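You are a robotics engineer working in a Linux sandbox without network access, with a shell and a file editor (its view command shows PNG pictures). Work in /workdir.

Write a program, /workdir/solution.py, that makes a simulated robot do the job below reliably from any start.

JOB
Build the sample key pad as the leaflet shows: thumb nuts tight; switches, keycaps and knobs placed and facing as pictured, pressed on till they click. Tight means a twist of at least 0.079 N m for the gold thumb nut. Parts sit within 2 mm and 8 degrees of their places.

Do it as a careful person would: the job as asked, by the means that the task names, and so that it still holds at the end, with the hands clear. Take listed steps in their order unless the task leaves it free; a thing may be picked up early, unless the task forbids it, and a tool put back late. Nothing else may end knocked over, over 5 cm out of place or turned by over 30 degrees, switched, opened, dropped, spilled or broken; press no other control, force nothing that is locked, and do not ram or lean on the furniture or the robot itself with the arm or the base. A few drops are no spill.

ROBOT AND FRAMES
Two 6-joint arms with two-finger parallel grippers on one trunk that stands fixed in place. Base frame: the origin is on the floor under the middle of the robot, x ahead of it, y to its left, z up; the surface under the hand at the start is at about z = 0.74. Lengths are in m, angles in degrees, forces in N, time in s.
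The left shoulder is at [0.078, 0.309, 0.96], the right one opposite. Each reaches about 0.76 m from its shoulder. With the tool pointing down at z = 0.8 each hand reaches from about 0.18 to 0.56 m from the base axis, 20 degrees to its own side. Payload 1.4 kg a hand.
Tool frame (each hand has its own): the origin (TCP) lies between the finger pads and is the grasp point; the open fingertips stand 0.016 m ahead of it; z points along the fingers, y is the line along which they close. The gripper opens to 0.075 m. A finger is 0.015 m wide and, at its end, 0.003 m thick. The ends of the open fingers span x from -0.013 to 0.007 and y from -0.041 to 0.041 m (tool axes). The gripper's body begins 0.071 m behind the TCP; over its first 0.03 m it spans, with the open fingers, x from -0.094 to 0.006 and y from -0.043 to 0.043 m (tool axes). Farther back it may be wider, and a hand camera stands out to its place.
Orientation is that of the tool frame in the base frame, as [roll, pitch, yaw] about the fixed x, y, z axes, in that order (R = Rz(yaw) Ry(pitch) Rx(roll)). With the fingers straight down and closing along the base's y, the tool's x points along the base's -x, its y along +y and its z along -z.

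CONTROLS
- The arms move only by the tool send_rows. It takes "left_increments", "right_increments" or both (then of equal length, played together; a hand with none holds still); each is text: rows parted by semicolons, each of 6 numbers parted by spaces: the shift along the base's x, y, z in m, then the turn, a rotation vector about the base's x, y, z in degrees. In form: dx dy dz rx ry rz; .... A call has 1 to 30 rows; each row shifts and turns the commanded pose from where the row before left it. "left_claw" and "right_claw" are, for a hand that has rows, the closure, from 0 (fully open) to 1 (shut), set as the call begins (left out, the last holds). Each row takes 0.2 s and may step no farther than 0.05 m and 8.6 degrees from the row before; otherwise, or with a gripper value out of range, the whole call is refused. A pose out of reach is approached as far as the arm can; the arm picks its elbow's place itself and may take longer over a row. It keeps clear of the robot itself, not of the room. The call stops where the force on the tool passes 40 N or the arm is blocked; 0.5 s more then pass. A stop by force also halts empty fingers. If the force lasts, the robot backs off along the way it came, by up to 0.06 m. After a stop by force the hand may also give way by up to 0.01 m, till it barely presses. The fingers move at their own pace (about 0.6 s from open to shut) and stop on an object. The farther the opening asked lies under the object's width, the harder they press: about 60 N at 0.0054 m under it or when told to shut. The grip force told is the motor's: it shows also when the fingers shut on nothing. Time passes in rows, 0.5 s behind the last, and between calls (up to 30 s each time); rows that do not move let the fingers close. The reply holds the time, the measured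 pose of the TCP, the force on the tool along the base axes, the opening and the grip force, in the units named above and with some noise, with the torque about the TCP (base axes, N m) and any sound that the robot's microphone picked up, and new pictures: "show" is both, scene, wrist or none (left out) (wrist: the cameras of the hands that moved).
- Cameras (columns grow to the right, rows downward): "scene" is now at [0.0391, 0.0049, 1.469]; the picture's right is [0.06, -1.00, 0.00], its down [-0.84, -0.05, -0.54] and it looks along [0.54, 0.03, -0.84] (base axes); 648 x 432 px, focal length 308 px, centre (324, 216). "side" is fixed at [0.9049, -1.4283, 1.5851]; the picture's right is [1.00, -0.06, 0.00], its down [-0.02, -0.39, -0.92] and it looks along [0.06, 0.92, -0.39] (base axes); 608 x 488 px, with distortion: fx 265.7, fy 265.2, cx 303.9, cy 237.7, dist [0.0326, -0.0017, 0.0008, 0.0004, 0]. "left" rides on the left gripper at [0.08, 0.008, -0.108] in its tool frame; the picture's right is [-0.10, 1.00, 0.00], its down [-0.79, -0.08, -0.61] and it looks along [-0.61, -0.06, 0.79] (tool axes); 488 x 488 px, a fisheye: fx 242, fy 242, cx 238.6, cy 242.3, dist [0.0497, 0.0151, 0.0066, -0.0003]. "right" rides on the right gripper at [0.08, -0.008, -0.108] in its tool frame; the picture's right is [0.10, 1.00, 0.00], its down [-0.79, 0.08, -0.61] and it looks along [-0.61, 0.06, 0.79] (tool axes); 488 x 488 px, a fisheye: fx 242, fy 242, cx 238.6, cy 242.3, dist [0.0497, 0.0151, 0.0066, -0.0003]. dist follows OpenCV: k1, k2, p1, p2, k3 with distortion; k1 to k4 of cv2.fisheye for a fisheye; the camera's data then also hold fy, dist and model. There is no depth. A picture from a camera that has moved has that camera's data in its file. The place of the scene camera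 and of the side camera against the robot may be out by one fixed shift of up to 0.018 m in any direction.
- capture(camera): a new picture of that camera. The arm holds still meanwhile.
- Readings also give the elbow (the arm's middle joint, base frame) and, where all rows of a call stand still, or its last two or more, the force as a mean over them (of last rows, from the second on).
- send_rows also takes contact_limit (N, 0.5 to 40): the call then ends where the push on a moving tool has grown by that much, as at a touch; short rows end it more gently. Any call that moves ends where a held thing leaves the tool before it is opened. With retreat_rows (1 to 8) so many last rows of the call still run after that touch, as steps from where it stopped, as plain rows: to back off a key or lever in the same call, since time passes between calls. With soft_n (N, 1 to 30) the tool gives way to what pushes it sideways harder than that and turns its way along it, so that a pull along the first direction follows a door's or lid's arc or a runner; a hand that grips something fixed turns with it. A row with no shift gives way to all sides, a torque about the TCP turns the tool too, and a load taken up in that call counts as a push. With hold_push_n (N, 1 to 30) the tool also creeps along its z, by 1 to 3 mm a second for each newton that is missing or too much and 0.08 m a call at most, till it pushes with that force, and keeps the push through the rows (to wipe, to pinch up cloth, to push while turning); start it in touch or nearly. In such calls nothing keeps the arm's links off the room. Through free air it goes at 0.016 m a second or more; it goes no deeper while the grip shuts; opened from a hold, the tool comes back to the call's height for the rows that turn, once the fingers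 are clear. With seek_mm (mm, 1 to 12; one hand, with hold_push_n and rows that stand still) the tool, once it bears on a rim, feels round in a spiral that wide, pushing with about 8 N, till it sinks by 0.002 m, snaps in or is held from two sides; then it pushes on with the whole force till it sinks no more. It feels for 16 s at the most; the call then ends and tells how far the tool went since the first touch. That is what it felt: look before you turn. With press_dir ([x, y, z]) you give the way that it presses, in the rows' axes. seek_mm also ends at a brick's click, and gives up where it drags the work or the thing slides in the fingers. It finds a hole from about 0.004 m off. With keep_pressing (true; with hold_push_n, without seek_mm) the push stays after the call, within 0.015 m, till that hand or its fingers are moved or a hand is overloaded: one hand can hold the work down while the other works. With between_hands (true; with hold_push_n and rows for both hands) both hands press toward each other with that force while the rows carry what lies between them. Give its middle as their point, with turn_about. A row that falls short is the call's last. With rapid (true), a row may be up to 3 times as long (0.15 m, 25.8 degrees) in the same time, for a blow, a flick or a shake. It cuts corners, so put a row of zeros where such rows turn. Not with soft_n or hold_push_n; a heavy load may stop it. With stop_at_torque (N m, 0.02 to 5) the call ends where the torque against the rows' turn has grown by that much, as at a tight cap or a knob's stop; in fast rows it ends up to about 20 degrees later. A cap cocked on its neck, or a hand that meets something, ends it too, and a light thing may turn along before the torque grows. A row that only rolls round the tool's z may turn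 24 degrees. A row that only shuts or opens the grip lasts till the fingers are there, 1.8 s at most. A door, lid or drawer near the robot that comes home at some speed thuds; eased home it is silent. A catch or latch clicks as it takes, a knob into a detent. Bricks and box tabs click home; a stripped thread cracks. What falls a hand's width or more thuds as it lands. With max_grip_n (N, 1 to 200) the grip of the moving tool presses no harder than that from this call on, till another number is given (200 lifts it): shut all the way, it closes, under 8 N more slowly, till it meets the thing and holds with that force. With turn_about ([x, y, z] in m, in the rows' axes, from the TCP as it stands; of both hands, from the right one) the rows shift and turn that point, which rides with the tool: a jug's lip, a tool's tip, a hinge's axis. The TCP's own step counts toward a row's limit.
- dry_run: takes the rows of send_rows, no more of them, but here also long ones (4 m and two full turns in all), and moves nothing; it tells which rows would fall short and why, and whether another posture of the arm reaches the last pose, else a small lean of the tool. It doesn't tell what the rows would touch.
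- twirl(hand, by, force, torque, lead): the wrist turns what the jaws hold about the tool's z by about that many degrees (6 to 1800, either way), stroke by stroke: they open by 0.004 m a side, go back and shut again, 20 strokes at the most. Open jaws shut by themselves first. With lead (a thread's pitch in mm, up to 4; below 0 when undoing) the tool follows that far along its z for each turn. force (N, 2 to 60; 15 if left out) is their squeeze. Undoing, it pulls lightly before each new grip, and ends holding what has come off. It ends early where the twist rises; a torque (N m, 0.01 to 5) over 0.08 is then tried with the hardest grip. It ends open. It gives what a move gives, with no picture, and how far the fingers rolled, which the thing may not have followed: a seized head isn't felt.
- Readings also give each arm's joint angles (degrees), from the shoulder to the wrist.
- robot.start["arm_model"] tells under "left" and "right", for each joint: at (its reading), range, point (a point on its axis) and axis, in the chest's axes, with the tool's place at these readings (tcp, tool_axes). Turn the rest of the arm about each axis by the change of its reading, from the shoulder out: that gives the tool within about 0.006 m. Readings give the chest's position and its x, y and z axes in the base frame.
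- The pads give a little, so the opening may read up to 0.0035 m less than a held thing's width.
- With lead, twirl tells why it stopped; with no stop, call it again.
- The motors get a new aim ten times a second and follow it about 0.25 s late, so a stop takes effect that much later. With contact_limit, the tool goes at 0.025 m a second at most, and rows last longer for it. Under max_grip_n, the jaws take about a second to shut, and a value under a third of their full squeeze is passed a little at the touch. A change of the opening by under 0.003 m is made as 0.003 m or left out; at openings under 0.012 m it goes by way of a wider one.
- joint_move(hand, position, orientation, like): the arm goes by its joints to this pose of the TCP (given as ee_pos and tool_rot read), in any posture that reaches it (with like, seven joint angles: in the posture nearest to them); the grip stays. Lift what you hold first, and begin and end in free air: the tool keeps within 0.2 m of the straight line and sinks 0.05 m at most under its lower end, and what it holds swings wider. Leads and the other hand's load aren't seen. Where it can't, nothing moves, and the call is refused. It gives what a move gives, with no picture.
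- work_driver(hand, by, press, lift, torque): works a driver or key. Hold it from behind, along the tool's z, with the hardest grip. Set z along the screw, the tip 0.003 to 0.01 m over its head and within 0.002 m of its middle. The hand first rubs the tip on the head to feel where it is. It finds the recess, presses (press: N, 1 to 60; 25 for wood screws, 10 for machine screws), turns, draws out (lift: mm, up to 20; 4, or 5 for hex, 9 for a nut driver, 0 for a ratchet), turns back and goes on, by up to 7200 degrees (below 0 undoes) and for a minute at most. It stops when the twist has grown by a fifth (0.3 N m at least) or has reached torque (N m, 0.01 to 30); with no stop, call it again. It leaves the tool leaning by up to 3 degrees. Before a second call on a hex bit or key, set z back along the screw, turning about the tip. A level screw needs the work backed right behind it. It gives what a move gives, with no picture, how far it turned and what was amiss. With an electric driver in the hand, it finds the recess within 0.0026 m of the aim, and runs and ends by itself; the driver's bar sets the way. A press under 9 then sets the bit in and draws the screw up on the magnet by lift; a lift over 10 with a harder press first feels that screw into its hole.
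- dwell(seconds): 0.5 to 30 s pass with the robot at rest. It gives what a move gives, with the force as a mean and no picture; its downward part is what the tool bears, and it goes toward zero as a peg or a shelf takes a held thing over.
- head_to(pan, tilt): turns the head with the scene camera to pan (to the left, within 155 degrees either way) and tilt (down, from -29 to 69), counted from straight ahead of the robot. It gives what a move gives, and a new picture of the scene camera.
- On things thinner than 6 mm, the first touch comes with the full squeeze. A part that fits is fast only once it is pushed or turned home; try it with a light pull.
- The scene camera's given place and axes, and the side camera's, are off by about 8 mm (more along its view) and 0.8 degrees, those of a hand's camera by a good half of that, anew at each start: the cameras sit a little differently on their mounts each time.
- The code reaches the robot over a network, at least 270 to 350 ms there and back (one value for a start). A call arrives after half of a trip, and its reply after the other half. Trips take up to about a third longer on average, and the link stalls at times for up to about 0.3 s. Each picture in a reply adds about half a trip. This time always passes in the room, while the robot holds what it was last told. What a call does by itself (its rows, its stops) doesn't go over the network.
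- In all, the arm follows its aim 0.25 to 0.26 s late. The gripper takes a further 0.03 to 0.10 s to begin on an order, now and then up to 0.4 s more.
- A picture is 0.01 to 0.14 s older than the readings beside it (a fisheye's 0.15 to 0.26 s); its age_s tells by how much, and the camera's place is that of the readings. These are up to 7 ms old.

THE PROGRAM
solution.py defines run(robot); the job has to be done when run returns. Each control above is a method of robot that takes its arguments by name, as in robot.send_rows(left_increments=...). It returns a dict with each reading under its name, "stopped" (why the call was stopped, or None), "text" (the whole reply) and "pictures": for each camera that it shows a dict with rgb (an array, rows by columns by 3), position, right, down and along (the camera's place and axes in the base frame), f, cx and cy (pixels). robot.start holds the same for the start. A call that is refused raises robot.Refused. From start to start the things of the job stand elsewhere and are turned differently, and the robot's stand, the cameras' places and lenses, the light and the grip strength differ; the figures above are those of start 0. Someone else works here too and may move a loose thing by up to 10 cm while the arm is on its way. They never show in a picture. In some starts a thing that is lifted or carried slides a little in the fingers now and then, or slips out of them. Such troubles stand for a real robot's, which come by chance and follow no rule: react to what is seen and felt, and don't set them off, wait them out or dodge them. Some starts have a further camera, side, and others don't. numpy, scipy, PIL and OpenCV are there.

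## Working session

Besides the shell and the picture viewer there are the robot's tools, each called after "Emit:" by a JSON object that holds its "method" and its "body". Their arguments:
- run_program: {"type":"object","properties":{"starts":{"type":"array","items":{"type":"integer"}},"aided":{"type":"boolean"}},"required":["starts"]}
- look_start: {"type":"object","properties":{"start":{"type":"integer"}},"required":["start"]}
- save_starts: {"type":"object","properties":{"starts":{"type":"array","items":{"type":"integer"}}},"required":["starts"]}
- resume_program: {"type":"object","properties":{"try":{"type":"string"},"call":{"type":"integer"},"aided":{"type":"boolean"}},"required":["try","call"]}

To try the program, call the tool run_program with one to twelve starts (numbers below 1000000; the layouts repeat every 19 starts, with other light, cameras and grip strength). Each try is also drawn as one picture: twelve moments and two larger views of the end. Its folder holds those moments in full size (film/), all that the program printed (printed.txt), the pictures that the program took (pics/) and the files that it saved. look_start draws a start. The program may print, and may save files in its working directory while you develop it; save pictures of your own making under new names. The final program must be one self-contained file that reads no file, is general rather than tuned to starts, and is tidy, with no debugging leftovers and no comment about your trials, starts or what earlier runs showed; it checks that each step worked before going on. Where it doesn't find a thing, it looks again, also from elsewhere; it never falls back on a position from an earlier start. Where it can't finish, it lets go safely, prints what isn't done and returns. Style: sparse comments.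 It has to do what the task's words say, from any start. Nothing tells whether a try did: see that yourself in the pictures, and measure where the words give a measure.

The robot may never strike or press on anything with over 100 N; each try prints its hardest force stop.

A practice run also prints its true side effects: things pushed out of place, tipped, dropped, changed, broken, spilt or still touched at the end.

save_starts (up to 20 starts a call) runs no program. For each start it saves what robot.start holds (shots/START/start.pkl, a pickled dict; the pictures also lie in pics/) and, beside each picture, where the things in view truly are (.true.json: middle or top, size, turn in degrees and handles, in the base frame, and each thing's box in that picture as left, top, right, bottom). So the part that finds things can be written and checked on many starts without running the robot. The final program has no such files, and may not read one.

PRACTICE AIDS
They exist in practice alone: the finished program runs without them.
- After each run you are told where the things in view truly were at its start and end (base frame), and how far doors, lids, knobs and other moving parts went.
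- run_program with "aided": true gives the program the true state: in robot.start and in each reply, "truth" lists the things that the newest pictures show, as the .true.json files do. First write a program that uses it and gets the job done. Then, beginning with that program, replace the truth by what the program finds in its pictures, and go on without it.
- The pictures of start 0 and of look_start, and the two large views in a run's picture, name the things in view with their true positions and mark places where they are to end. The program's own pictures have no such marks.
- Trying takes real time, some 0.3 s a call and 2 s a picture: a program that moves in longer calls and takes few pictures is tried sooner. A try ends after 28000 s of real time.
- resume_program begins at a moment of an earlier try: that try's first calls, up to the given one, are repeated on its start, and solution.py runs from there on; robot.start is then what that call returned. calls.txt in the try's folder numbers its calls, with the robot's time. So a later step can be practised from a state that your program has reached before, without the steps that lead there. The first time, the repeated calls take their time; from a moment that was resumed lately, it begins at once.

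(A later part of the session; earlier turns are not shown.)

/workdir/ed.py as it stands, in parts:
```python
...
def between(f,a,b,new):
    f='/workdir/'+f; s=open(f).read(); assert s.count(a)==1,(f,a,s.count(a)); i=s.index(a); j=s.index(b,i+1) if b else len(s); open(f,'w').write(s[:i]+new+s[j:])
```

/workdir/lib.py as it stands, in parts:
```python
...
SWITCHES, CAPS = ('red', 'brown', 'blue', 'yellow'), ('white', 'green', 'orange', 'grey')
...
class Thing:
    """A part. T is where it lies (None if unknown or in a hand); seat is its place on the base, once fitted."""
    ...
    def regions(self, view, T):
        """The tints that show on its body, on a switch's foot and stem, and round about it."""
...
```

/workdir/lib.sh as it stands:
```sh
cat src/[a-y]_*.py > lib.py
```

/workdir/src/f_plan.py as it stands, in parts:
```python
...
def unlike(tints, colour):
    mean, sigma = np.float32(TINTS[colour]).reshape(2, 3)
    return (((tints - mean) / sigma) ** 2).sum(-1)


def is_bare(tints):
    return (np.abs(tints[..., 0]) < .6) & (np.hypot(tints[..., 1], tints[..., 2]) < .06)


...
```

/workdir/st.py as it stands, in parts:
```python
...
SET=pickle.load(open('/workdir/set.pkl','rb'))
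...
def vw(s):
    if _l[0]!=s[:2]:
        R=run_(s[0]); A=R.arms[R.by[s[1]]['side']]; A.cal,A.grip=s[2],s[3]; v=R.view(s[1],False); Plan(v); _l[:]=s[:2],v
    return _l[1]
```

```bash
cd /workdir; cat src/i_job.py; cat mk.sh dev.py exp/trace.py
```

```text
# ---------------------------------------------------------------- building the key pad

# In mm: the heights on the base at which a part sits home and at which it meets the rim of its place,
# how far off it is set on that rim to feel its height, and how near it has to be to go in.
Mate = namedtuple('Mate', 'home rim aside play')
MATES = dict(board=Mate(RAILS, STUD_TOP, 0, .9), plate=Mate(RAILS + BOARD_THICK, STUD_TOP, 0, .9),
             nut=Mate(PLATE_TOP, STUD_TOP, 4.5, .9), switch=Mate(18.6, PLATE_TOP, 4, .9),
             cap=Mate(30, 33.3, 5, 1.2), knob=Mate(24.6, 36, 5.5, .8))
SWING, STROKES = 104, 11
TIGHT, WRIST_FRICTION = .079, .065  # N m


class Hole:
    """Where a hole may still be, as a cloud of guesses of its shift and turn, thinned out by each miss."""

    def __init__(self, play, lever):
        self.scale = np.array([1, 1, np.radians(lever)]) / play
        self.guesses = np.random.default_rng(0).standard_t(5, (500, 3)) * [.9, .8, .5 if lever > 20 else 0]
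        self.guesses[0], self.weights = 0, np.ones(500)

    def near(self, offsets):
        return np.exp(-.5 * (((self.guesses - offsets[..., None, :]) * self.scale) ** 2).sum(-1))

    def likeliest(self):
        return self.guesses[np.argmax(self.near(self.guesses) @ self.weights)]

    def not_at(self, where):
        self.weights *= 1 - .85 * self.near(where)


class Job(Handler):
    def __init__(self, robot):
        super().__init__(robot)
        self.home = None
        self.steps = [('base', None, 0), ('board', None, 0), ('plate', None, 0)] + \
            [('nut', 'gold', x) for x in STUDS] + [('switch', c, x) for c, x in zip(SWITCHES, KEYS)] + \
            [('cap', c, x) for c, x in zip(CAPS, KEYS)] + [('knob', 'silver', x) for x in SHAFTS]

    def build(self):
        if not self.ready:
            self.get_bearings(self.arms[0])
        while self.steps:
            for attempt in range(6):
                try:
                    self.recover()
                    self.step(*self.steps[0])
                    break
                except Stuck:
                    if attempt == 5:
                        raise
            self.steps.pop(0)

    def step(self, kind, colour, x):
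        if kind == 'base':
            return self.place_base()
        if len(self.ready) < 2:
            self.get_bearings(self.arms[1])
        if self.base.T is None or not close(self.home, self.base.T, 25, 15):
            self.place_base()
        seat = pose([x * MM, 0, MATES[kind].home * MM])
        spare = [t for t in self.long + self.small if (t.kind, t.colour) == (kind, colour) and t.seat is None]
        thing = min(spare, key=lambda t: 9 if t.T is None else apart(t.place, carry(self.base.T, seat[:3, 3])))
        arm, seat = self.fetch(thing, self.goal_finder(thing, seat))
        if thing.long:
            self.thread(arm, seat)
        elif kind == 'nut':
            self.screw_on(arm, seat)
        else:
            self.press_on(arm, seat)
        self.check(arm, thing, seat)

    def site(self):
        """The best place for the base within reach of both hands, and the things that lie in its way."""
        self.heights()
        room, things, best = room_map(self.tops > 0), self.lying_about(self.base), []
        for x, y, yaw in product(np.arange(.315, .37, .01), np.arange(-.05, .065, .01), range(-20, 21, 5)):
            T = pose([x, y, TABLE], rz(yaw - 90))
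            outline = carry(T, self.base.outline)
            blockers = [t for t in things if apart(t.place, (x, y)) < .25
                        and (np.abs(carry(inv(T) @ t.T, t.outline)[:, :2]) < [.109, .041]).all(1).any()]
            cost = 700 * np.hypot(1.5 * (x - .32), y) + .8 * abs(yaw) + sum(100 if t.long else 30 for t in blockers)
            if outline[:, 0].min() > .282:
                best.append((cost + 2e4 * max(0, .012 - room[cells(outline)].min()), T, blockers))
        return min(best, key=lambda b: b[0])[1:]

    def place_base(self):
        if self.base.T is None:
            self.search(self.base)
        for _ in range(12):
            site, blockers = self.site()
            self.reserved = footprint(carry(site, self.base.corners), .02)
            if not blockers:
                break
            self.fetch(min(blockers, key=lambda t: not t.long))
        else:
            raise Stuck('cannot clear a place for the base')

        def goal_for(arm, G):
            return next((T for T in (site, site @ pose(R=rz(180)))
                         if all(arm.reaches(lifted(T @ G, dz)) is not None for dz in (0, .03))), None)
        self.put(*self.fetch(self.base, goal_for))
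        if apart(self.base.place, site[:3, 3]) > .015:
            raise Stuck('the base is not where it was put')
        self.home = self.base.T

    def goal_finder(self, thing, seat):
        """A function that gives the seat, turned if the part allows, to which an arm can bring it with a grip."""
        seats, known = [seat @ pose(R=rz(a)) for a in range(0, 360, max(thing.symmetry, 15))], {}

        def suits(arm, S):
            P = self.base.T @ S
            if thing.kind == 'nut':
                bearing = arm.bearing(P[:3, 3])
                if abs(wrap(yaw_of(P) + 180 - bearing - SWING)) > 7.6:
                    return False
                poses = [pose(P[:3, 3], facing(bearing + a)) for a in np.linspace(-SWING, SWING, 9)]
            elif thing.long or abs(S[0, 1]) < .1:
                poses = [P]
            else:
                return False
            key = arm, tuple(P.round(2).ravel())
            if key not in known:
                known[key] = all(arm.reaches(T, 4) is not None for T in poses + [lifted(P, .03)])
            return known[key]

        def goal_for(arm, G):
            if G[2, 2] > -(.8 if thing.long else .99):
                return None
            return next((S for S in seats if suits(arm, S @ G)), None)
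        return goal_for

    def see_pad(self, view, blockers, prior=None):
        """A fit of the base with all that is on it, or None."""
        T, sigma = (upright(self.base.T), spread(3, .3, 1.5, 1.5)) if prior is None else (prior, spread(1, .2, .7, .05))
        sigma[3] /= 6  # so narrow a thing shows little of its roll
        fit = view.locate(self.base.shape, inv(view.eye) @ T, sigma, view.hand + blockers)
        return fit if fit.quality > .42 else None

    def sight(self, arm, seat, touching=False):
        """Where the seat is, from a picture that also shows the part in the hand."""
        kind = arm.held.kind
        for _ in range(4):
            view = arm.snap()
            blockers = self.see_held(view)
            fit = self.see_pad(view, blockers)
            if fit:
                last, self.base.T = self.base.T, view.eye @ fit.T
                if close(last, self.base.T, 4, 2):
                    break
        else:
            self.search(self.base, self.base.place)
            raise Stuck('the base has been moved')
        if touching:
            above = (inv(self.base.T) @ arm.tool() @ arm.hold)[2, 3] - MATES[kind].rim * MM
            ray = carry(self.base.T, seat[:3, 3]) - view.eye[:3, 3]
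            fit = self.see_pad(view, blockers, pose(ray / ray[2] * above) @ self.base.T) or fit
        layer = dict(nut=self.base, knob=self.board).get(kind, self.plate)
        T = fit.T
        if self.plate.seat is not None:
            at = np.eye(4) if layer is self.base else layer.seat
            others = [s for t in self.long + self.small if t is not layer and t.seat is not None
                      for s in moved(t.shape.solids, T @ t.seat)]
            fit = view.refine(SHAPES[layer.kind], T @ at, T @ at, spread(.5, .02, .3, .02), view.hand + blockers + others)
            T = fit.T @ inv(at) if fit.quality > .4 else T
        return view.eye @ T @ seat

    def peck(self, arm, target, shift, rim, depth=11):
        """Come down on the target, shifted (mm, mm, degrees). Returns how far off it the part stops, and what is heard."""
        P = target @ pose([shift[0] * MM, shift[1] * MM, rim * MM], rz(shift[2])) @ inv(arm.hold)
        now = arm.tool()
        text = arm.go(lifted(now, max(0, P[2, 3] + .006 - now[2, 3])), lifted(P, .007), lifted(P, -depth * MM), step=.0035)
        if arm.dropped():
            raise Stuck('the %s slipped out' % arm.held.name)
        d = offset(target, arm.tool() @ arm.hold)
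        return np.r_[d[:2] / MM, np.degrees(d[5])], d[2] / MM, text

    def thread(self, arm, seat):
        """Lower the board or the plate over both studs."""
        mate = MATES[arm.held.kind]
        rim, hole, bias = mate.rim - mate.home, Hole(mate.play, STUDS[1]), np.zeros(3)
        for attempt in range(15):
            if attempt % 5 == 0:
                sides = [self.base.T @ seat @ pose([0, y, .028]) @ inv(arm.hold) for y in (-.045, .045)]
                sides = [P for P in sides if arm.reaches(P, 3) is not None] or [lifted(arm.tool(), .015)]
                if attempt:
                    arm.go(lifted(arm.tool(), .015), step=.008)
                self.travel(arm, min(sides, key=lambda P: P[:3, 0] @ (P - self.base.T)[:3, 3]))
                target = self.sight(arm, seat)
                arm.go(target @ pose([0, 0, (rim + 12) * MM]) @ inv(arm.hold), step=.01)
            aim = hole.likeliest()
            landed, height, _ = self.peck(arm, target, aim + bias, rim, 7)
            if height < rim - 3.5:
                arm.go(lifted(arm.tool(), -(height + 8) * MM), step=.004)
                self.see_held(arm.snap())
                if np.abs(carry(inv(target) @ arm.tool() @ arm.hold, np.outer(STUDS, [MM, 0, 0]))[:, 2]).max() < .005:
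                    return self.let_go(arm)
            hole.not_at(landed)
            bias += .5 * (aim - landed).clip(-2, 2)
        raise Stuck('the %s does not go over the studs' % arm.held.name)

    def entries(self, arm, seat):
        """Feel for the seat with a small part. Yields what was heard each time that the part has sunk in."""
        mate = MATES[arm.held.kind]
        rim, hole, bias = mate.rim - mate.home, Hole(mate.play, 0), np.zeros(3)
        self.travel(arm, self.base.T @ seat @ pose([0, 0, (rim + 14) * MM]) @ inv(arm.hold))
        target = self.sight(arm, seat)
        across = (inv(seat)[:3, :3] @ [0, mate.aside, 0])[:2]
        for attempt in range(18):
            if attempt % 6 == 0:
                self.peck(arm, target, np.r_[across, 0], rim)
                target = self.sight(arm, seat, touching=True)
            aim = hole.likeliest()
            landed, height, text = self.peck(arm, target, aim + bias, rim)
            if height < rim - 1.4 or 'snap' in text:
                yield text
            hole.not_at(landed * [1, 1, 0])
            bias[:2] += .5 * (aim - landed)[:2].clip(-2, 2)
        raise Stuck('the %s does not go in' % arm.held.name)

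    def bear_down(self, arm, point):
        """Press harder and harder till it clicks. Returns whether it did."""
        for force in (10, 18, 24, 29, 33, 37):
            if 'snap' in arm.press(point, force):
                return True
            if arm.stopped:
                break
        return False

    def press_on(self, arm, seat):
        for text in self.entries(arm, seat):
            if 'snap' in text or self.bear_down(arm, (arm.tool() @ arm.hold)[:3, 3]):
                return self.let_go(arm)

    def screw_on(self, arm, seat):
        nut = arm.held
        for _ in self.entries(arm, seat):
            start = arm.tool()
            axis = (start @ arm.hold)[:3, 3]
            lead = wrap(yaw_of(start) + 180 - arm.bearing(axis))
            first, last = min(0, SWING - lead), -SWING - lead
            arm.spin(start, axis, 0, last, 3, 8)
            height = arm.tool()[2, 3]
            arm.go(lifted(arm.tool(), .007), step=.004)
            if arm.tool()[2, 3] - height < .0035:
                break
            self.travel(arm, lifted(start, .015))
        arm.send([arm.solve(pose(axis, rz(last)) @ pose(-axis) @ start, arm.q)] * 2)
        arm.held = None
        for stroke in range(1, 2 * STROKES):
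            arm.spin(start, axis, last, first, 0, 20, 2, claw=nut.opening + .002, rapid=True)
            turned = self.tighten(arm, start, axis, first) if stroke >= STROKES else first
            if turned is None:
                arm.held = nut
                return self.let_go(arm)
            arm.spin(start, axis, turned, last, 0, 16, 5, claw=0, max_grip_n=8, rapid=True)
            if arm.stopped or arm.width < .009:
                break
        arm.held = nut
        raise Stuck('the nut does not draw tight')

    def tighten(self, arm, start, axis, angle):
        """Turn the nut a little at a time with a hard grip. Returns None once it is tight, else the angle reached."""
        arm.jaws(0)
        twists = [0]
        for _ in range(10):
            arm.spin(start, axis, angle, angle - 4, 0, 2)
            angle -= 4
            twists.append(abs(arm.command[5] - arm.q[5]) * STIFFNESS[5] - WRIST_FRICTION)
            if np.mean(twists[-2:]) > 2.5 * TIGHT:
                return None
        return None if np.mean(sorted(twists)[-2:]) > 2 * TIGHT else angle

    def check(self, arm, thing, seat):
        """See that the thing sits on its seat, and from then on count it as part of the base."""
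        for _ in range(3):
            view = arm.snap()
            pad = self.see_pad(view, moved(thing.shape.solids, inv(view.eye) @ self.base.T @ seat))
            T = pad.T @ seat if pad else inv(view.eye) @ self.base.T @ seat
            sigma = spread(2, 2) if thing.long else spread(1, 2, 3, 1)
            fit = view.locate(thing.shape, T, sigma, view.hand + moved(self.base.shape.solids, T @ inv(seat)))
            if fit.quality > (.5 if thing.long else .25) and close(T, fit.T, 4, 2.5 if thing.long else 9):
                thing.seat = seat
                self.base.shape = Shape().add(self.base.shape).add(thing.shape, seat)
                return
        thing.rests(view.eye @ fit.T)
        raise Stuck('the %s does not sit right' % thing.name)

    def finish(self):
        """Leave nothing in the hands, and the hands clear."""
        for tidy in (self.recover, lambda: [self.park(arm) for arm in self.arms]):
            try:
                tidy()
            except Stuck as trouble:
                print('While clearing up:', trouble)
#!/bin/sh
# mk.sh UNTIL [run/ck_NN] [extra.py]: dev build that stops before step UNTIL (0..16; 99 = all)
sh lib.sh
{ cat lib.py dev.py exp/trace.py; echo "UNTIL = $1"; if [ -n "$2" ]; then echo "RESUME = '/workdir/runs/$2.pkl'"; else echo "RESUME = None"; fi; [ -n "$3" ] && cat "$3"; } > solution.py
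python3 -m py_compile solution.py


# ================================================================ DEV ONLY
import pickle, os, time, traceback
np.set_printoptions(precision=2, suppress=True, linewidth=170)


class Rec:
    def __init__(self, robot):
        self.robot, self.start, self.Refused, self.n, self.log, self.truth = robot, robot.start, robot.Refused, 0, [], robot.start.get('truth')
        self.t = 0

    def __getattr__(self, name):
        if name.startswith('__'):

        def call(**kw):
            self.n += 1
            r = getattr(self.robot, name)(**kw)
            self.t = r.get('time_s', self.t)
            if r.get('truth'):
                self.truth = r['truth']
            self.log.append((self.n, name, kw, {k: v for k, v in r.items() if k != 'pictures'}))
            extra = [l for l in r.get('text', '').split('\n') if l and not l.startswith(('stops so far', 'left_', 'right_', 'time_s', 'chest', 'head pan', 'left joints', 'right joints'))]
            if extra and name != 'capture':
                say('   >>', name, ' | '.join(extra)[:300])
            return r
        return call


REC = None
VIEWS = []


def say(*a):
    with open('dev.txt', 'a') as f:
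        print('[%d %.0fs]' % (REC.n, REC.t), *a, file=f)


_snap = Arm.snap


def snap(self):
    v = _snap(self)
    v.n, v.fits = REC.n, []
    VIEWS.append(dict(n=REC.n, side=self.side, q=v.q, width=self.width, grip=self.grip.copy(), cal=self.cal.copy(), fits=v.fits))
    return v


Arm.snap = snap
_locate = View.locate


def locate(self, shape, T, sigma, blockers, *a, **k):
    f = _locate(self, shape, T, sigma, blockers, *a, **k)
    name = next((n for n, s in SHAPES.items() if s is shape), None)
    if name and hasattr(self, 'fits'):
        self.fits.append((name, T, f.T, f.quality, f.count))
    return f


View.locate = locate


_send = Arm.send
SENT = []


def send(self, commands, *a, **k):
    text = _send(self, commands, *a, **k)
    r = self.reply
    SENT.append((REC.n, self.side, self.command.copy(), self.q.copy(), np.r_[r[self.side + '_ft_force'], r[self.side + '_ft_torque']]))
    return text


Arm.send = send


class Pk(pickle.Pickler):
    def persistent_id(self, o):
        if o is REC:
            return 'robot'
        for n, s in SHAPES.items():
            if o is s:
                return 'shape:' + n
        if isinstance(o, type) and globals().get(o.__name__) is o:
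            return 'class:' + o.__name__


class Un(pickle.Unpickler):
    def persistent_load(self, k):
        return REC if k == 'robot' else SHAPES[k[6:]] if k.startswith('shape:') else globals()[k[6:]]


def checkpoint(job, name):
    with open('ck_%s.pkl' % name, 'wb') as f:
        Pk(f).dump((REC.n, job))
    say('checkpoint', name)


def restore(path):
    REC.n, job = Un(open(path, 'rb')).load()
    job.__dict__.setdefault('home', job.base.T)
    for t in job.long + job.small:
        for k, v in Thing(t.kind, t.colour).__dict__.items():
            if k not in t.__dict__ or k == 'spec':
                setattr(t, k, v)
    return job


def dev_run(robot, main):
    global REC
    REC = Rec(robot)
    t0 = time.time()
    try:
        main(REC)
    except BaseException:
        say(traceback.format_exc())
        print(traceback.format_exc()[-600:])
    finally:
        print('calls', REC.n, 'pictures', len(VIEWS), 'sim', REC.t, 'real', round(time.time() - t0))
        start = {k: v for k, v in robot.start.items()}
        pickle.dump((start, REC.log, VIEWS), open('log.pkl', 'wb'))
        pickle.dump(SENT, open('sent.pkl', 'wb'))


def mmdeg(d):
    return np.r_[d[:3] / MM, np.degrees(d[3:])].round(1)


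def trace(cls, name, after=None, before=None):
    old = getattr(cls, name)

    def new(self, *a, **k):
        b = before(self, *a, **k) if before else None
        r = old(self, *a, **k)
        if after:
            after(self, r, b, *a, **k)
        return r
    setattr(cls, name, new)


def desc(arm, P):
    h = yaw_of(P @ pose(R=rz(90))) - 90
    return '%s at %s swing %d tilt %d' % (arm.side, (P[:3, 3] / MM).round(), wrap(h - arm.bearing(P[:3, 3])), np.degrees(np.arccos(-P[2, 2])))


def true_of(thing):
    key = {'base': 'pad base', 'board': 'pad board', 'plate': 'switch plate'}.get(thing.kind) or thing.colour
    ts = [t for t in REC.truth or [] if key in t['name'] and (thing.long or thing.kind.replace('cap', 'keycap') in t['name'])]
    return [(t['centre'], t['yaw'], t['tilt']) for t in ts]


trace(Job, 'step', before=lambda s, *a: say('=== STEP', *a))
trace(Job, 'get_bearings', lambda s, r, b, arm: say('bearings', arm.side, np.degrees(arm.cal[:6]), 'missing', [t.name for t in s.long + s.small if t.T is None and t.seat is None],
                                                    'sightings', len(s.calibration.sightings), 'misfit', np.percentile(s.calibration.misfit, [50, 90])))
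trace(Job, 'site', lambda s, r, b: say('site', r[0][:2, 3], yaw_of(r[0]), [t.name for t in r[1]]))
trace(Job, 'plan', lambda s, r, b, t, g: say('plan', t.name, 'tilt %d' % tilt_of(t.T), desc(r[0], t.T @ r[1]), 'clash %d' % s.clash_meter(t)(t.T @ r[1]), 'direct' if r[2] is None else 'via ' + desc(r[0], r[2] @ r[1])))
trace(Job, 'confirm', lambda s, r, b, arm, t: say('  confirm', t.name, r, 'pics', REC.n - b[1], 'q %.2f' % VIEWS[-1]['fits'][-1][3], 'moved', mmdeg(offset(b[0], t.T))), lambda s, arm, t: (t.T, REC.n))
trace(Job, 'grip', before=lambda s, arm, t, G: say('  grip miss', ((carry(t.T @ G, TIP) - carry(arm.tool(), TIP)) / MM).round(1), 'q %.2f' % VIEWS[-1]['fits'][-1][3]),
      after=lambda s, r, b, arm, t, G: say('  grip', r, 'w %.1f' % (arm.width / MM), *(['off', mmdeg(offset(np.eye(4), arm.hold @ t.squared(G)))] if r else [])))
trace(Job, 'see_held', lambda s, r, b, v: say('    held q', ['%.2f' % f[3] for f in v.fits[-2:]], mmdeg(offset(b, v.arm.hold))), lambda s, v: v.arm.hold)
trace(Job, 'see_pad', lambda s, r, b, v, *a: say('    pad', r and ('q %.2f' % r.quality, mmdeg(offset(s.base.T, v.eye @ r.T)))))
trace(Job, 'sight', lambda s, r, b, arm, seat, **k: say('  sight', k, 'layer', mmdeg(offset(s.base.T @ seat, r))[[0, 1, 5]], 'part', mmdeg(offset(r, arm.tool() @ arm.hold))))
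trace(Job, 'peck', lambda s, r, b, arm, T, shift, rim, *a: say('  peck aim', shift.round(1), 'landed', r[0].round(1), 'over rim %.1f' % (r[1] - rim), 'Fz %.1f' % arm.force[2]))
trace(Arm, 'press', lambda s, r, b, p, f: say('  press', f, 'Fz %.1f' % s.force[2], 'moved', ((s.tool() - b)[:3, 3] / MM).round(1)), lambda s, *a: s.tool())
trace(Arm, 'spin', lambda s, r, b, st, ax, a0, a1, *a, **k: a1 < a0 and say('  spin %d %d' % (a0, a1), 'lag %.1f' % np.degrees(s.command[5] - s.q[5]), 'Tz', s.reply[s.side + '_ft_torque'][2], 'w %.1f' % (s.width / MM), 'at', ((s.tool() - st)[:3, 3] / MM).round(1)))
trace(Job, 'put', lambda s, r, b, arm, T: say('  put', b.name, mmdeg(offset(T, b.T))), lambda s, arm, T: arm.held)
trace(Job, 'search', lambda s, r, b, t, *a: say('  found', t.name, t.place, 'tilt %d' % tilt_of(t.T), true_of(t)), lambda s, t, *a: say('  SEARCH', t.name))
trace(Job, 'check', lambda s, r, b, arm, t, seat: say('  checked', t.name, 'q %.2f' % VIEWS[-1]['fits'][-1][3], mmdeg(offset(*VIEWS[-1]['fits'][-1][1:3])), true_of(t), true_of(s.base)))
_init = Stuck.__init__
Stuck.__init__ = lambda s, m: (_init(s, m), say('  STUCK', m))[0]
_recover = Job.recover
LAST = [None]


def recover(self):
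    if len(self.steps) != LAST[0]:
        LAST[0] = len(self.steps)
        checkpoint(self, '%02d' % (15 - len(self.steps)))
        if 15 - len(self.steps) >= UNTIL:
            raise KeyboardInterrupt
    _recover(self)


Job.recover = recover


def main(robot):
    job = restore(RESUME) if RESUME else Job(robot)
    try:
        try:
            job.build()
        except (Stuck, robot.Refused) as trouble:
            print('Stopped:', trouble, job.steps[0])
            say('STOPPED', trouble)
        if REC.truth and job.base.T is not None and not any(a.held for a in job.arms):
            job.look(job.arms[1], job.base.place, 0, 10, .2)
            say('FINAL', [(t['name'], t['centre'], t['yaw'], t['tilt']) for t in REC.truth])
        job.finish()
        say('END')
    except KeyboardInterrupt:
        pass


def run(robot):
    dev_run(robot, main)
```

```bash
cd /workdir; cat st.py mkset.py t5.py ds.py dv.py ed.py f.sh; cat sm.py pk.py
```

```text
from dv import *
import functools
SET=pickle.load(open('/workdir/set.pkl','rb'))
@functools.lru_cache(2)
def run_(r): return Run(r)
_l=[None,None]
def vw(s):
    if _l[0]!=s[:2]:
        R=run_(s[0]); A=R.arms[R.by[s[1]]['side']]; A.cal,A.grip=s[2],s[3]; v=R.view(s[1],False); Plan(v); _l[:]=s[:2],v
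    return _l[1]
# labelled small-part sightings: (run, n, cal, grip, name, kind, T_cam, tilt)
from ds import *
out=[]; rng=np.random.default_rng(0)
for k in range(19):
    D=DS(k)
    for n in list(rng.permutation(D.survey)[:9])+list(rng.permutation(D.close)[:4]):
        v=D.view(int(n))
        for name,kd,T,tilt in D.parts:
            col={'nut':'gold','knob':'silver'}.get(name,name); th=Thing(kd,col); X=carry(inv(v.eye)@T,th.middle)
            if tilt>3 or np.linalg.norm(X)>.36 or not v.inside(v.project(X),15) or hidden(v.hand,X[None],6*MM)[0] or np.linalg.norm(X)>2.2*(v.eye[2,3]-TABLE): continue
            f=v.locate(th.shape,inv(v.eye)@T,spread(3,.3,5,1.5),v.hand)
            if f.quality>.4 and close(inv(v.eye)@T,f.T,8,10): out.append((D.run,int(n),v.arm.cal.copy(),v.arm.grip.copy(),col,kd,f.T,f.quality,f.count))
print(len(out))
for run in ('036_start0','037_start0','039_start41','039_start47','039_start48','039_start49'):
    R=Run(run); log={e[0]:e[3] for e in R.log}; last=0
    for e in R.views:
        if not e['fits'] or e['fits'][0][0] in LENGTHS or e['width']>.05 or e['width']<.02 or e['n']<last+6: continue
        kd,_,T,q,c=e['fits'][0]; v=R.view(e['n']); W=v.eye@T
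        if q<.4 or tilt_of(W)>5 or W[2,3]>TABLE+.008: continue
        c2=[t for t in log[e['n']].get('truth') or [] if t['size'][0]<.025 and kind(t['name'])==kd and apart(t['centre'],W[:3,3])<.033 and t['tilt']<3 and t['centre'][2]<.755]
        if len(c2)==1: last=e['n']; out.append((run,e['n'],e['cal'],e['grip'],{'nut':'gold','knob':'silver'}.get(short(c2[0]['name']),short(c2[0]['name'])),kd,T,q,c))
print(len(out)); pickle.dump(out,open('set.pkl','wb'))
# offline: detection + map + planning on the survey dataset
from ds import *
import sys,time
def bench(k):
    D=DS(k); J=Job(Fake(D.R.start)); J.arms[:]=[D.R.arms['left'],D.R.arms['right']]
    for t,o in zip(J.long,D.B.long): t.rests(o.mark.T); t.T=o.mark.T
    J.recalibrate=lambda *a:None
    return D,J
if __name__=='__main__':
  ims=[]
  for k in map(int,sys.argv[2:]):
    D,J=bench(k); t0=time.time()
    L=[v for v in map(D.view,D.survey) if v.arm.side=='left'][:13]
    J.survey(L); t1=time.time(); n1=sum(t.T is not None for t in J.small)
    site,bl=J.site(); H=J.heights()
    Rv=[v for v in map(D.view,D.survey) if v.arm.side=='right']
    if k!=8: J.survey(Rv)
    bad=[(t.name,None if t.T is None else t.place) for t in J.small if t.T is None or not any(apart(p[2][:3,3],t.place)<.015 and p[0] in t.name for p in D.parts)]
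    print(k,len(L),len(Rv),'left found',n1,'%.0fs %.0fs'%(t1-t0,time.time()-t1),'bad',bad,'site',site[:2,3],round(yaw_of(site)),[t.name for t in bl],flush=True)
    im=cv2.applyColorMap((np.sqrt(H/.08).clip(0,1)*255).astype(np.uint8),cv2.COLORMAP_VIRIDIS); cv2.polylines(im,[grid_hull(carry(site,J.base.corners))],True,(0,0,255)); im=np.ascontiguousarray(im[::-1,::-1][:,30:480]); cv2.putText(im,str(k),(5,20),0,.7,(0,0,0),2); ims.append(cv2.resize(im,None,fx=.75,fy=.75,interpolation=cv2.INTER_AREA))
    pickle.dump(([t.T for t in J.long+J.small],J.tops),open('/tmp/st%d.pkl'%k,'wb'))
  pickle.dump(ims,open(sys.argv[1],'wb'))
"""Survey dataset: DS(layout) -> .views (final calibration), .parts (true poses in my world)."""
from dv import *
import lib, glob, lay
class _U(pickle.Unpickler):
    def persistent_load(s,k): return None if k=='robot' else SHAPES[k[6:]] if k.startswith('shape:') else getattr(lib,k[6:],None) or type(k[6:],(),{})
KIND={'gold thumb nut':'nut','plain silver knob':'knob'}
def short(n): return KIND.get(n) or n.split()[0]
def kind(n): return KIND.get(n) or ('switch' if 'switch' in n else 'cap')
class DS:
    def __init__(s,k):
        s.run=sorted(glob.glob('runs/0[23]*_start%d/ck_survey.pkl'%(k+19)))[-1].split('/')[1]; s.R=Run(s.run); s.k=k
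        s.n0,s.B=_U(open(f'runs/{s.run}/ck_survey.pkl','rb')).load()
        for a in s.B.arms: s.R.arms[a.side].cal=a.cal.copy(); s.R.arms[a.side].grip=a.grip.copy()
        T={}
        for r in [s.R.start]+[l[3] for l in s.R.log]:
            for t in r.get('truth') or []:
                if not any(t['name']==n and (np.linalg.norm(np.array(t['centre'])-c)<.003 or t['name'] not in KIND) for n,c in T): T[t['name'],tuple(t['centre'])]=t
        s.truth=list(T.values())
        b=[t for t in s.truth if t['name']=='key pad base'][0]
        s.W=upright(s.B.base.mark.T)@inv(pose([*b['centre'][:2],TABLE],rz(b['yaw'])))
        s.parts=[(short(t['name']),kind(t['name']),s.W@pose([*t['centre'][:2],t['foot_top_z'][0] if t['tilt']<3 else TABLE],rz(t['yaw'])),t['tilt']) for t in s.truth if t['size'][0]<.025 and t['centre'][1]>-.5 and 'batt' not in t['name'] and 'red thumb' not in t['name']]
        s.ns=[e['n'] for e in s.R.views]; s.survey=[n for n in s.ns if n<=s.n0]; s.close=[n for n in s.ns if n>s.n0]
    def view(s,n):
        return s.R.view(n,False)
def crop(v,P,size=40,mm=36):
    X=carry(inv(v.eye),P); uv=v.project(X); r=mm*MM/2/np.linalg.norm(X)*242; s=size/2/r
    M=np.array([[s,0,size/2-s*uv[0]],[0,s,size/2-s*uv[1]]])
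    return np.ascontiguousarray(cv2.warpAffine((255*(v.rgb[:,:,::-1]*v.gain/255).clip(0,1)**.8).astype(np.uint8),M,(size,size),flags=cv2.INTER_CUBIC)[::-1,::-1])
from lib import *
from vz import sheet,load,pickle,around,up
np.set_printoptions(precision=2,suppress=True,linewidth=170)
def draw(v,sh,T,bl=(),s=4,pad=12,more=(),box=None):
    i=v.visible(sh,T,list(bl)); uv=v.project(carry(T,sh.points[i]))
    if not len(uv): uv=v.project(carry(T,sh.points))
    lo=np.floor(uv.min(0)-pad); hi=uv.max(0)+pad
    if box is not None: lo,hi=np.array(box[:2],float),np.array(box[2:],float)
    M=np.array([[s,0,-s*lo[0]],[0,s,-s*lo[1]]],float)
    im=cv2.warpAffine((255*(v.rgb[:,:,::-1]*v.gain/255).clip(0,1)**.8).astype(np.uint8),M,tuple(((hi-lo)*s).astype(int)),flags=cv2.INTER_CUBIC)
    for pts,col in [(uv,(0,255,255))]+[(v.project(carry(T2,s2.points[v.visible(s2,T2,list(b2))])),(255,0,255)) for s2,T2,b2 in more]:
        for u in ((pts-lo)*s).round().astype(int): cv2.rectangle(im,tuple(u),tuple(u+(s>3)),col,-1)
    return np.ascontiguousarray(im[::-1,::-1])
class Fake:
    def __init__(s,st): s.start=st
def mkview(arm,e):
    arm.read(e['r']); arm.robot.capture=lambda camera:{'pictures':{camera:e['pic']}}
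    return arm.snap()
import json,os
def picture(run,k,side):
    fs=sorted({int(f.split('_')[0]) for f in os.listdir(f'runs/{run}/pics')}); fs=[f for f in fs if f>0]; n=fs[k]
    p=json.load(open(f'runs/{run}/pics/{n:03d}_{side}.json')); p['rgb']=cv2.imread(f'runs/{run}/pics/{n:03d}_{side}.png')[:,:,::-1].copy(); return p
class Run:
    """A logged try: rebuilds its views."""
    def __init__(s,run):
        s.run=run; s.start,s.log,s.views=pickle.load(open(f'runs/{run}/log.pkl','rb'))
        if 'arm_model' not in s.start or len(s.start['pictures'])<3:
            import glob
            for f in sorted(glob.glob('runs/*_'+run.split('_')[1]+'/log.pkl'))[::-1]:
                st=pickle.load(open(f,'rb'))[0]
                if 'arm_model' in st and len(st['pictures'])>=3: s.start=st; break
        s.arms={k:Arm(Fake(s.start),k) for k in ('left','right')}; s.by={e['n']:e for e in s.views}
    def view(s,n,cal=True):
        e=s.by[n]; A=s.arms[e['side']]; A.width=e['width']; A.q=e['q']
        if cal: A.grip,A.cal=e['grip'].copy(),e['cal'].copy()
        A.robot.capture=lambda camera:{'pictures':{camera:picture(s.run,[x['n'] for x in s.views].index(n)-len(s.views),camera)}}
        v=A.snap(); v.n=n; v.fits=e['fits']; return v
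    def show(s,n,scale=3,box=None,names=None,pad=25):
        v=s.view(n); F=[f for f in v.fits if names is None or f[0] in names]
        if not F: return draw(v,SHAPES['nut'],pose([0,0,9]),s=scale if box else 1,box=box or (0,0,488,400))
        if box is None:
            uv=np.vstack([v.project(carry(f[2],SHAPES[f[0]].points)) for f in F]); box=np.r_[uv.min(0)-pad,uv.max(0)+pad].clip(0,488)
        im=draw(v,SHAPES[F[0][0]],F[0][2],v.hand,s=scale,box=box,more=[(SHAPES[f[0]],f[2],v.hand) for f in F[1:]])
        cv2.putText(im,f"{n} "+' '.join('%s %.2f'%(f[0],f[3]) for f in F),(3,14),0,.45,(255,255,255),1); return im
if 'pad' not in SHAPES: SHAPES['pad']=Shape().add(SHAPES['base']).add(SHAPES['board'], pose([0, 0, RAILS * MM])).add(SHAPES['plate'], pose([0, 0, (RAILS + BOARD_THICK) * MM]))
def pack(ims,name='v/a.png',W=1700,H=1300):
    out=np.zeros((H,W,3),np.uint8); x=y=h=0; w=0
    for im in ims:
        im=im[:H,:W]
        if x+im.shape[1]>W: x=0;y+=h;h=0
        if y+im.shape[0]>H: break
        out[y:y+im.shape[0],x:x+im.shape[1]]=im; x+=im.shape[1]; h=max(h,im.shape[0]); w=max(w,x)
    cv2.imwrite(name,out[:y+h,:w])
def sub(f,a,b):
    f='/workdir/'+f; s=open(f).read(); assert s.count(a)==1,(f,a,s.count(a)); open(f,'w').write(s.replace(a,b))
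def between(f,a,b,new):
    f='/workdir/'+f; s=open(f).read(); assert s.count(a)==1,(f,a,s.count(a)); i=s.index(a); j=s.index(b,i+1) if b else len(s); open(f,'w').write(s[:i]+new+s[j:])
f () 
{ 
    awk -v a=$2 -v b=$3 '{n=substr($1,2)+0} n>=a && n<=b' runs/$1/dev.txt | grep -v "checkpoint" | cut -c1-${4:-165}
}
# summary of runs: sm.py 039 [-v]
import sys,glob,re,numpy as np
WANT={'key pad board':(0,0,11,360),'switch plate':(0,0,5,360),'white':(-58,0,20,360),'green':(-38.95,0,20,360),'orange':(-19.9,0,20,180),'grey skip':(-.85,0,20,360)}
for d in sorted(glob.glob('/workdir/runs/%s_*'%sys.argv[1]),key=lambda d:int(d.split('start')[1])):
    try: L=open(d+'/dev.txt').read().split('\n')
    except OSError: print(d,'no dev.txt'); continue
    n=int(d.split('start')[1]); t=lambda l:int(re.match(r'\[\d+ (\d+)s',l).group(1))
    L2=[l for l in L if re.match(r'\[\d+ \d+s',l)]
    steps=[];cur=None
    for l in L2:
        if 'checkpoint' in l: cur=dict(t=t(l),p=0,g=0,f=0,tw=[],n=l.split()[-1]); steps.append(cur)
        elif cur:
            if ' peck ' in l: cur['p']+=1
            if ' grip True' in l: cur['g']+=1
            m=re.search(r'  press (\d+)',l)
            if m: cur['f']=int(m.group(1))
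            m=re.search(r'spin \S+ \S+ lag (\S+)',l)
            if m: cur['tw'].append(m.group(1))
    s=' '.join('%dp%s'%(c['p'],'/%dN'%c['f'] if c['f'] else '/'+','.join(c['tw'][-2:])+'(%d)'%len(c['tw']) if c['tw'] else '') for c in steps[1:15] if c['p'])
    bad='no final'
    for l in L2:
        if 'FINAL' in l:
            F=eval(l.split('FINAL ')[1]); b=[f for f in F if f[0]=='key pad base']
            if not b: continue
            b=b[0]; a=np.radians(b[2]); R=np.array([[np.cos(a),np.sin(a),0],[-np.sin(a),np.cos(a),0],[0,0,1]]); bad=[]; cnt=0
            for f in F:
                p=R@(np.array(f[1])-b[1])*1000; y=f[2]-b[2]
                w=next((v for k,v in WANT.items() if k in f[0]),None)
                if 'gold' in f[0]: w=(85*np.sign(p[0]),0,15,1)
                if 'knob' in f[0]: w=(28 if p[0]<42 else 56,0,18,1)
                if w:
                    cnt+=1
                    if np.abs(p-w[:3]).max()>2.1 or abs((y+w[3]/2)%w[3]-w[3]/2)>4 or f[3]>3: bad.append((f[0],p.round(),y,f[3]))
            bad='OK' if not bad and cnt==10 else 'BAD %d %s'%(cnt,bad)
    print('start %d (L%d) %ds %s grips %d |'%(n,n%19,t(L2[-1]),bad[:200],sum(c['g'] for c in steps)),s)
    ev=[re.sub(r'\s+',' ',l)[:110] for l in L if re.search(r'STUCK|SEARCH|STOPPED|Error|thud|pop|crack|grip False|False pics|stopped|blocked',l)]
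    out=[]
    for e in ev:
        k=e.split('] ',1)[-1]
        if out and out[-1][1]==k: out[-1][2]+=1
        else: out.append([e,k,1])
    for e,k,c in out[:int(sys.argv[2]) if len(sys.argv)>2 else 8]: print('     ',e,'x%d'%c if c>1 else '')
# pk.py run first last: pecks and presses with the truth (pad frame, mm from the seat)
import sys,re,pickle,numpy as np
run=sys.argv[1]; a,b=map(int,sys.argv[2:4])
log={e[0]:e for e in pickle.load(open(f'/workdir/runs/{run}/log.pkl','rb'))[1]}
for l in open(f'/workdir/runs/{run}/dev.txt'):
    m=re.match(r'\[(\d+) ',l)
    if not m: continue
    n=int(m.group(1))
    if 'STEP' in l: k=l.split('STEP ')[1].split(); key={'board':'pad board','plate':'switch plate'}.get(k[0],k[1]); x=float(k[2]); z=dict(switch=11,cap=20,knob=18,nut=15,board=11,plate=5,base=0)[k[0]]
    if a<=n<=b and re.search('peck|  press|sight|snap|STUCK|STEP',l):
        s=''
        tr=log[n][3].get('truth') or []
        B=[t for t in tr if t['name']=='key pad base']; P=[t for t in tr if key in t['name']]
        if B and P and re.search('peck|press',l):
            B=B[0]; an=np.radians(B['yaw']); R=np.array([[np.cos(an),np.sin(an),0],[-np.sin(an),np.cos(an),0],[0,0,1]])
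            d,t=min(((R@(np.array(t['centre'])-B['centre'])*1000-[x,0,z],t) for t in P),key=lambda e:np.linalg.norm(e[0]))
            s='TRUE %.0f %.0f %.0f yaw %d tilt %d'%(*d,(t['yaw']-B['yaw'])%360,t['tilt'])
        print(n,re.sub(r'\s+',' ',l.split('] ',1)[1].replace("{'touching': True}",'T').replace('landed','ld').replace('over rim','h')).replace('[ ','[')[:75],s)
```

```bash
cd /workdir; cat > e.py <<'EOF'
from ed import *
between('src/f_plan.py','# Against the bench:','def disc','''# Against the bench: log brightness, log red over green, log blue over green.
TINTS = dict(red=(-1., .97, -.01), brown=(-.8, .44, -.19), blue=(-.6, -.27, .51), yellow=(-.16, .3, -.87),
             white=(0, .12, .04), green=(-.28, -.57, -.36), orange=(-.5, .63, -.5), grey=(-.26, .08, .1),
             gold=(-.3, .25, -.48), silver=(-.05, .08, .09))
NEUTRAL = np.float32([.12, .06])


''')
between('src/f_plan.py','def unlike','def is_bare','''def unlike(tints, colour):
    """The squared distance from a colour, in spreads. Glare pales a colour but keeps its hue."""
    mean = np.float32(TINTS[colour])
    d, strength = tints - mean, np.linalg.norm(mean[1:] - NEUTRAL)
    a, b = (mean[1:] - NEUTRAL) / strength
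    return (d[..., 0] / .35) ** 2 + ((a * d[..., 1] + b * d[..., 2]) / (.2 * strength + .03)) ** 2 + \\
        ((b * d[..., 1] - a * d[..., 2]) / (.09 * strength + .03)) ** 2


''')
EOF
python3 e.py; sh lib.sh; cat > an8.py <<'EOF'
from st import *
import collections
F=collections.defaultdict(list)
for s in SET:
    v=vw(s); th=Thing(s[5],s[4]); r=th.regions(v,s[6])
    if r is None: continue
    body,foot,stem,ar=r
    fr=lambda t,c,k=9: (unlike(t,c)<k).mean() if len(t) else np.nan
    others=max(fr(body,c) for c in (SWITCHES if s[5]=='switch' else ['red']) if c!=s[4])
    F[s[4]].append((s[7],fr(body,s[4]),fr(ar,s[4]),others,np.median(foot[:,0]) if len(foot)>3 else np.nan,(np.median(stem[:,0])-np.median(body[:,0])) if len(stem)>3 else np.nan,is_bare(ar).mean()))
for c,f in F.items():
    f=np.array(f); print(c,len(f))
    for p in (2,10,50,98): print('   ',p,np.nanpercentile(f,p,axis=0))
EOF
export OMP_NUM_THREADS=1 OPENBLAS_NUM_THREADS=1; python3 an8.py 2>&1 | grep -v Warn
```

```text
  return fnb._ureduce(a,
gold 165
    2 [ 0.6   0.96  0.    0.   -0.85   nan  0.73]
    10 [ 0.68  0.99  0.    0.   -0.73   nan  0.83]
    50 [ 0.8   1.    0.    0.   -0.31   nan  0.96]
    98 [ 0.93  1.    0.02  0.   -0.01   nan  1.  ]
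silver 137
    2 [ 0.41  0.69  0.    0.   -0.39   nan  0.74]
    10 [ 0.48  0.77  0.    0.   -0.32   nan  0.99]
    50 [ 0.65  0.97  0.04  0.   -0.05   nan  1.  ]
    98 [0.81 1.   0.34 0.   0.28  nan 1.  ]
blue 69
    2 [ 0.52  0.98  0.    0.   -1.63  0.13  0.48]
    10 [ 0.6   0.98  0.    0.   -1.6   0.22  0.79]
    50 [ 0.7   1.    0.    0.   -1.46  0.41  0.9 ]
    98 [ 0.8   1.    0.    0.   -0.99  0.67  1.  ]
grey 83
    2 [ 0.5   0.77  0.    0.   -0.72   nan  0.55]
    10 [ 0.54  0.86  0.    0.   -0.61   nan  0.76]
    50 [ 0.69  0.96  0.01  0.   -0.26   nan  1.  ]
    98 [ 0.84  1.    0.29  0.   -0.06   nan  1.  ]
brown 89
    2 [ 0.48  0.8   0.    0.   -1.4   0.21  0.6 ]
    10 [ 0.57  0.93  0.    0.   -1.4   0.29  0.89]
    50 [ 0.66  1.    0.    0.   -0.98  0.55  0.99]
    98 [ 0.79  1.    0.    0.11 -0.95  0.84  1.  ]
orange 78
    2 [ 0.68  0.67  0.    0.   -0.87   nan  0.66]
    10 [ 0.75  0.74  0.    0.   -0.78   nan  0.75]
    50 [ 0.85  0.88  0.    0.   -0.51   nan  0.87]
    98 [ 0.92  0.96  0.    0.   -0.28   nan  0.99]
white 68
    2 [ 0.49  0.82  0.    0.   -0.21   nan  0.53]
    10 [ 0.51  0.91  0.    0.   -0.19   nan  0.91]
    50 [ 0.69  0.99  0.    0.   -0.01   nan  1.  ]
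    98 [0.85 1.   0.12 0.   0.24  nan 1.  ]
green 80
    2 [ 0.46  0.91  0.    0.   -0.73   nan  0.19]
    10 [ 0.66  0.92  0.    0.   -0.62   nan  0.52]
    50 [ 0.82  0.93  0.01  0.   -0.28   nan  0.88]
    98 [ 0.92  0.96  0.15  0.   -0.1    nan  1.  ]
red 97
    2 [ 0.49  0.72  0.    0.   -1.99  0.26  0.65]
    10 [ 0.53  0.9   0.    0.   -1.97  0.43  0.76]
    50 [ 0.68  1.    0.    0.01 -1.68  0.68  0.89]
    98 [ 0.79  1.    0.    0.12 -0.98  1.06  1.  ]
yellow 73
    2 [ 0.59  0.67  0.    0.   -2.09 -0.2   0.63]
    10 [ 0.65  0.85  0.    0.   -1.99 -0.1   0.74]
    50 [ 0.73  1.    0.    0.   -1.81  0.06  0.91]
    98 [ 0.8   1.    0.    0.   -0.95  0.37  1.  ]
```

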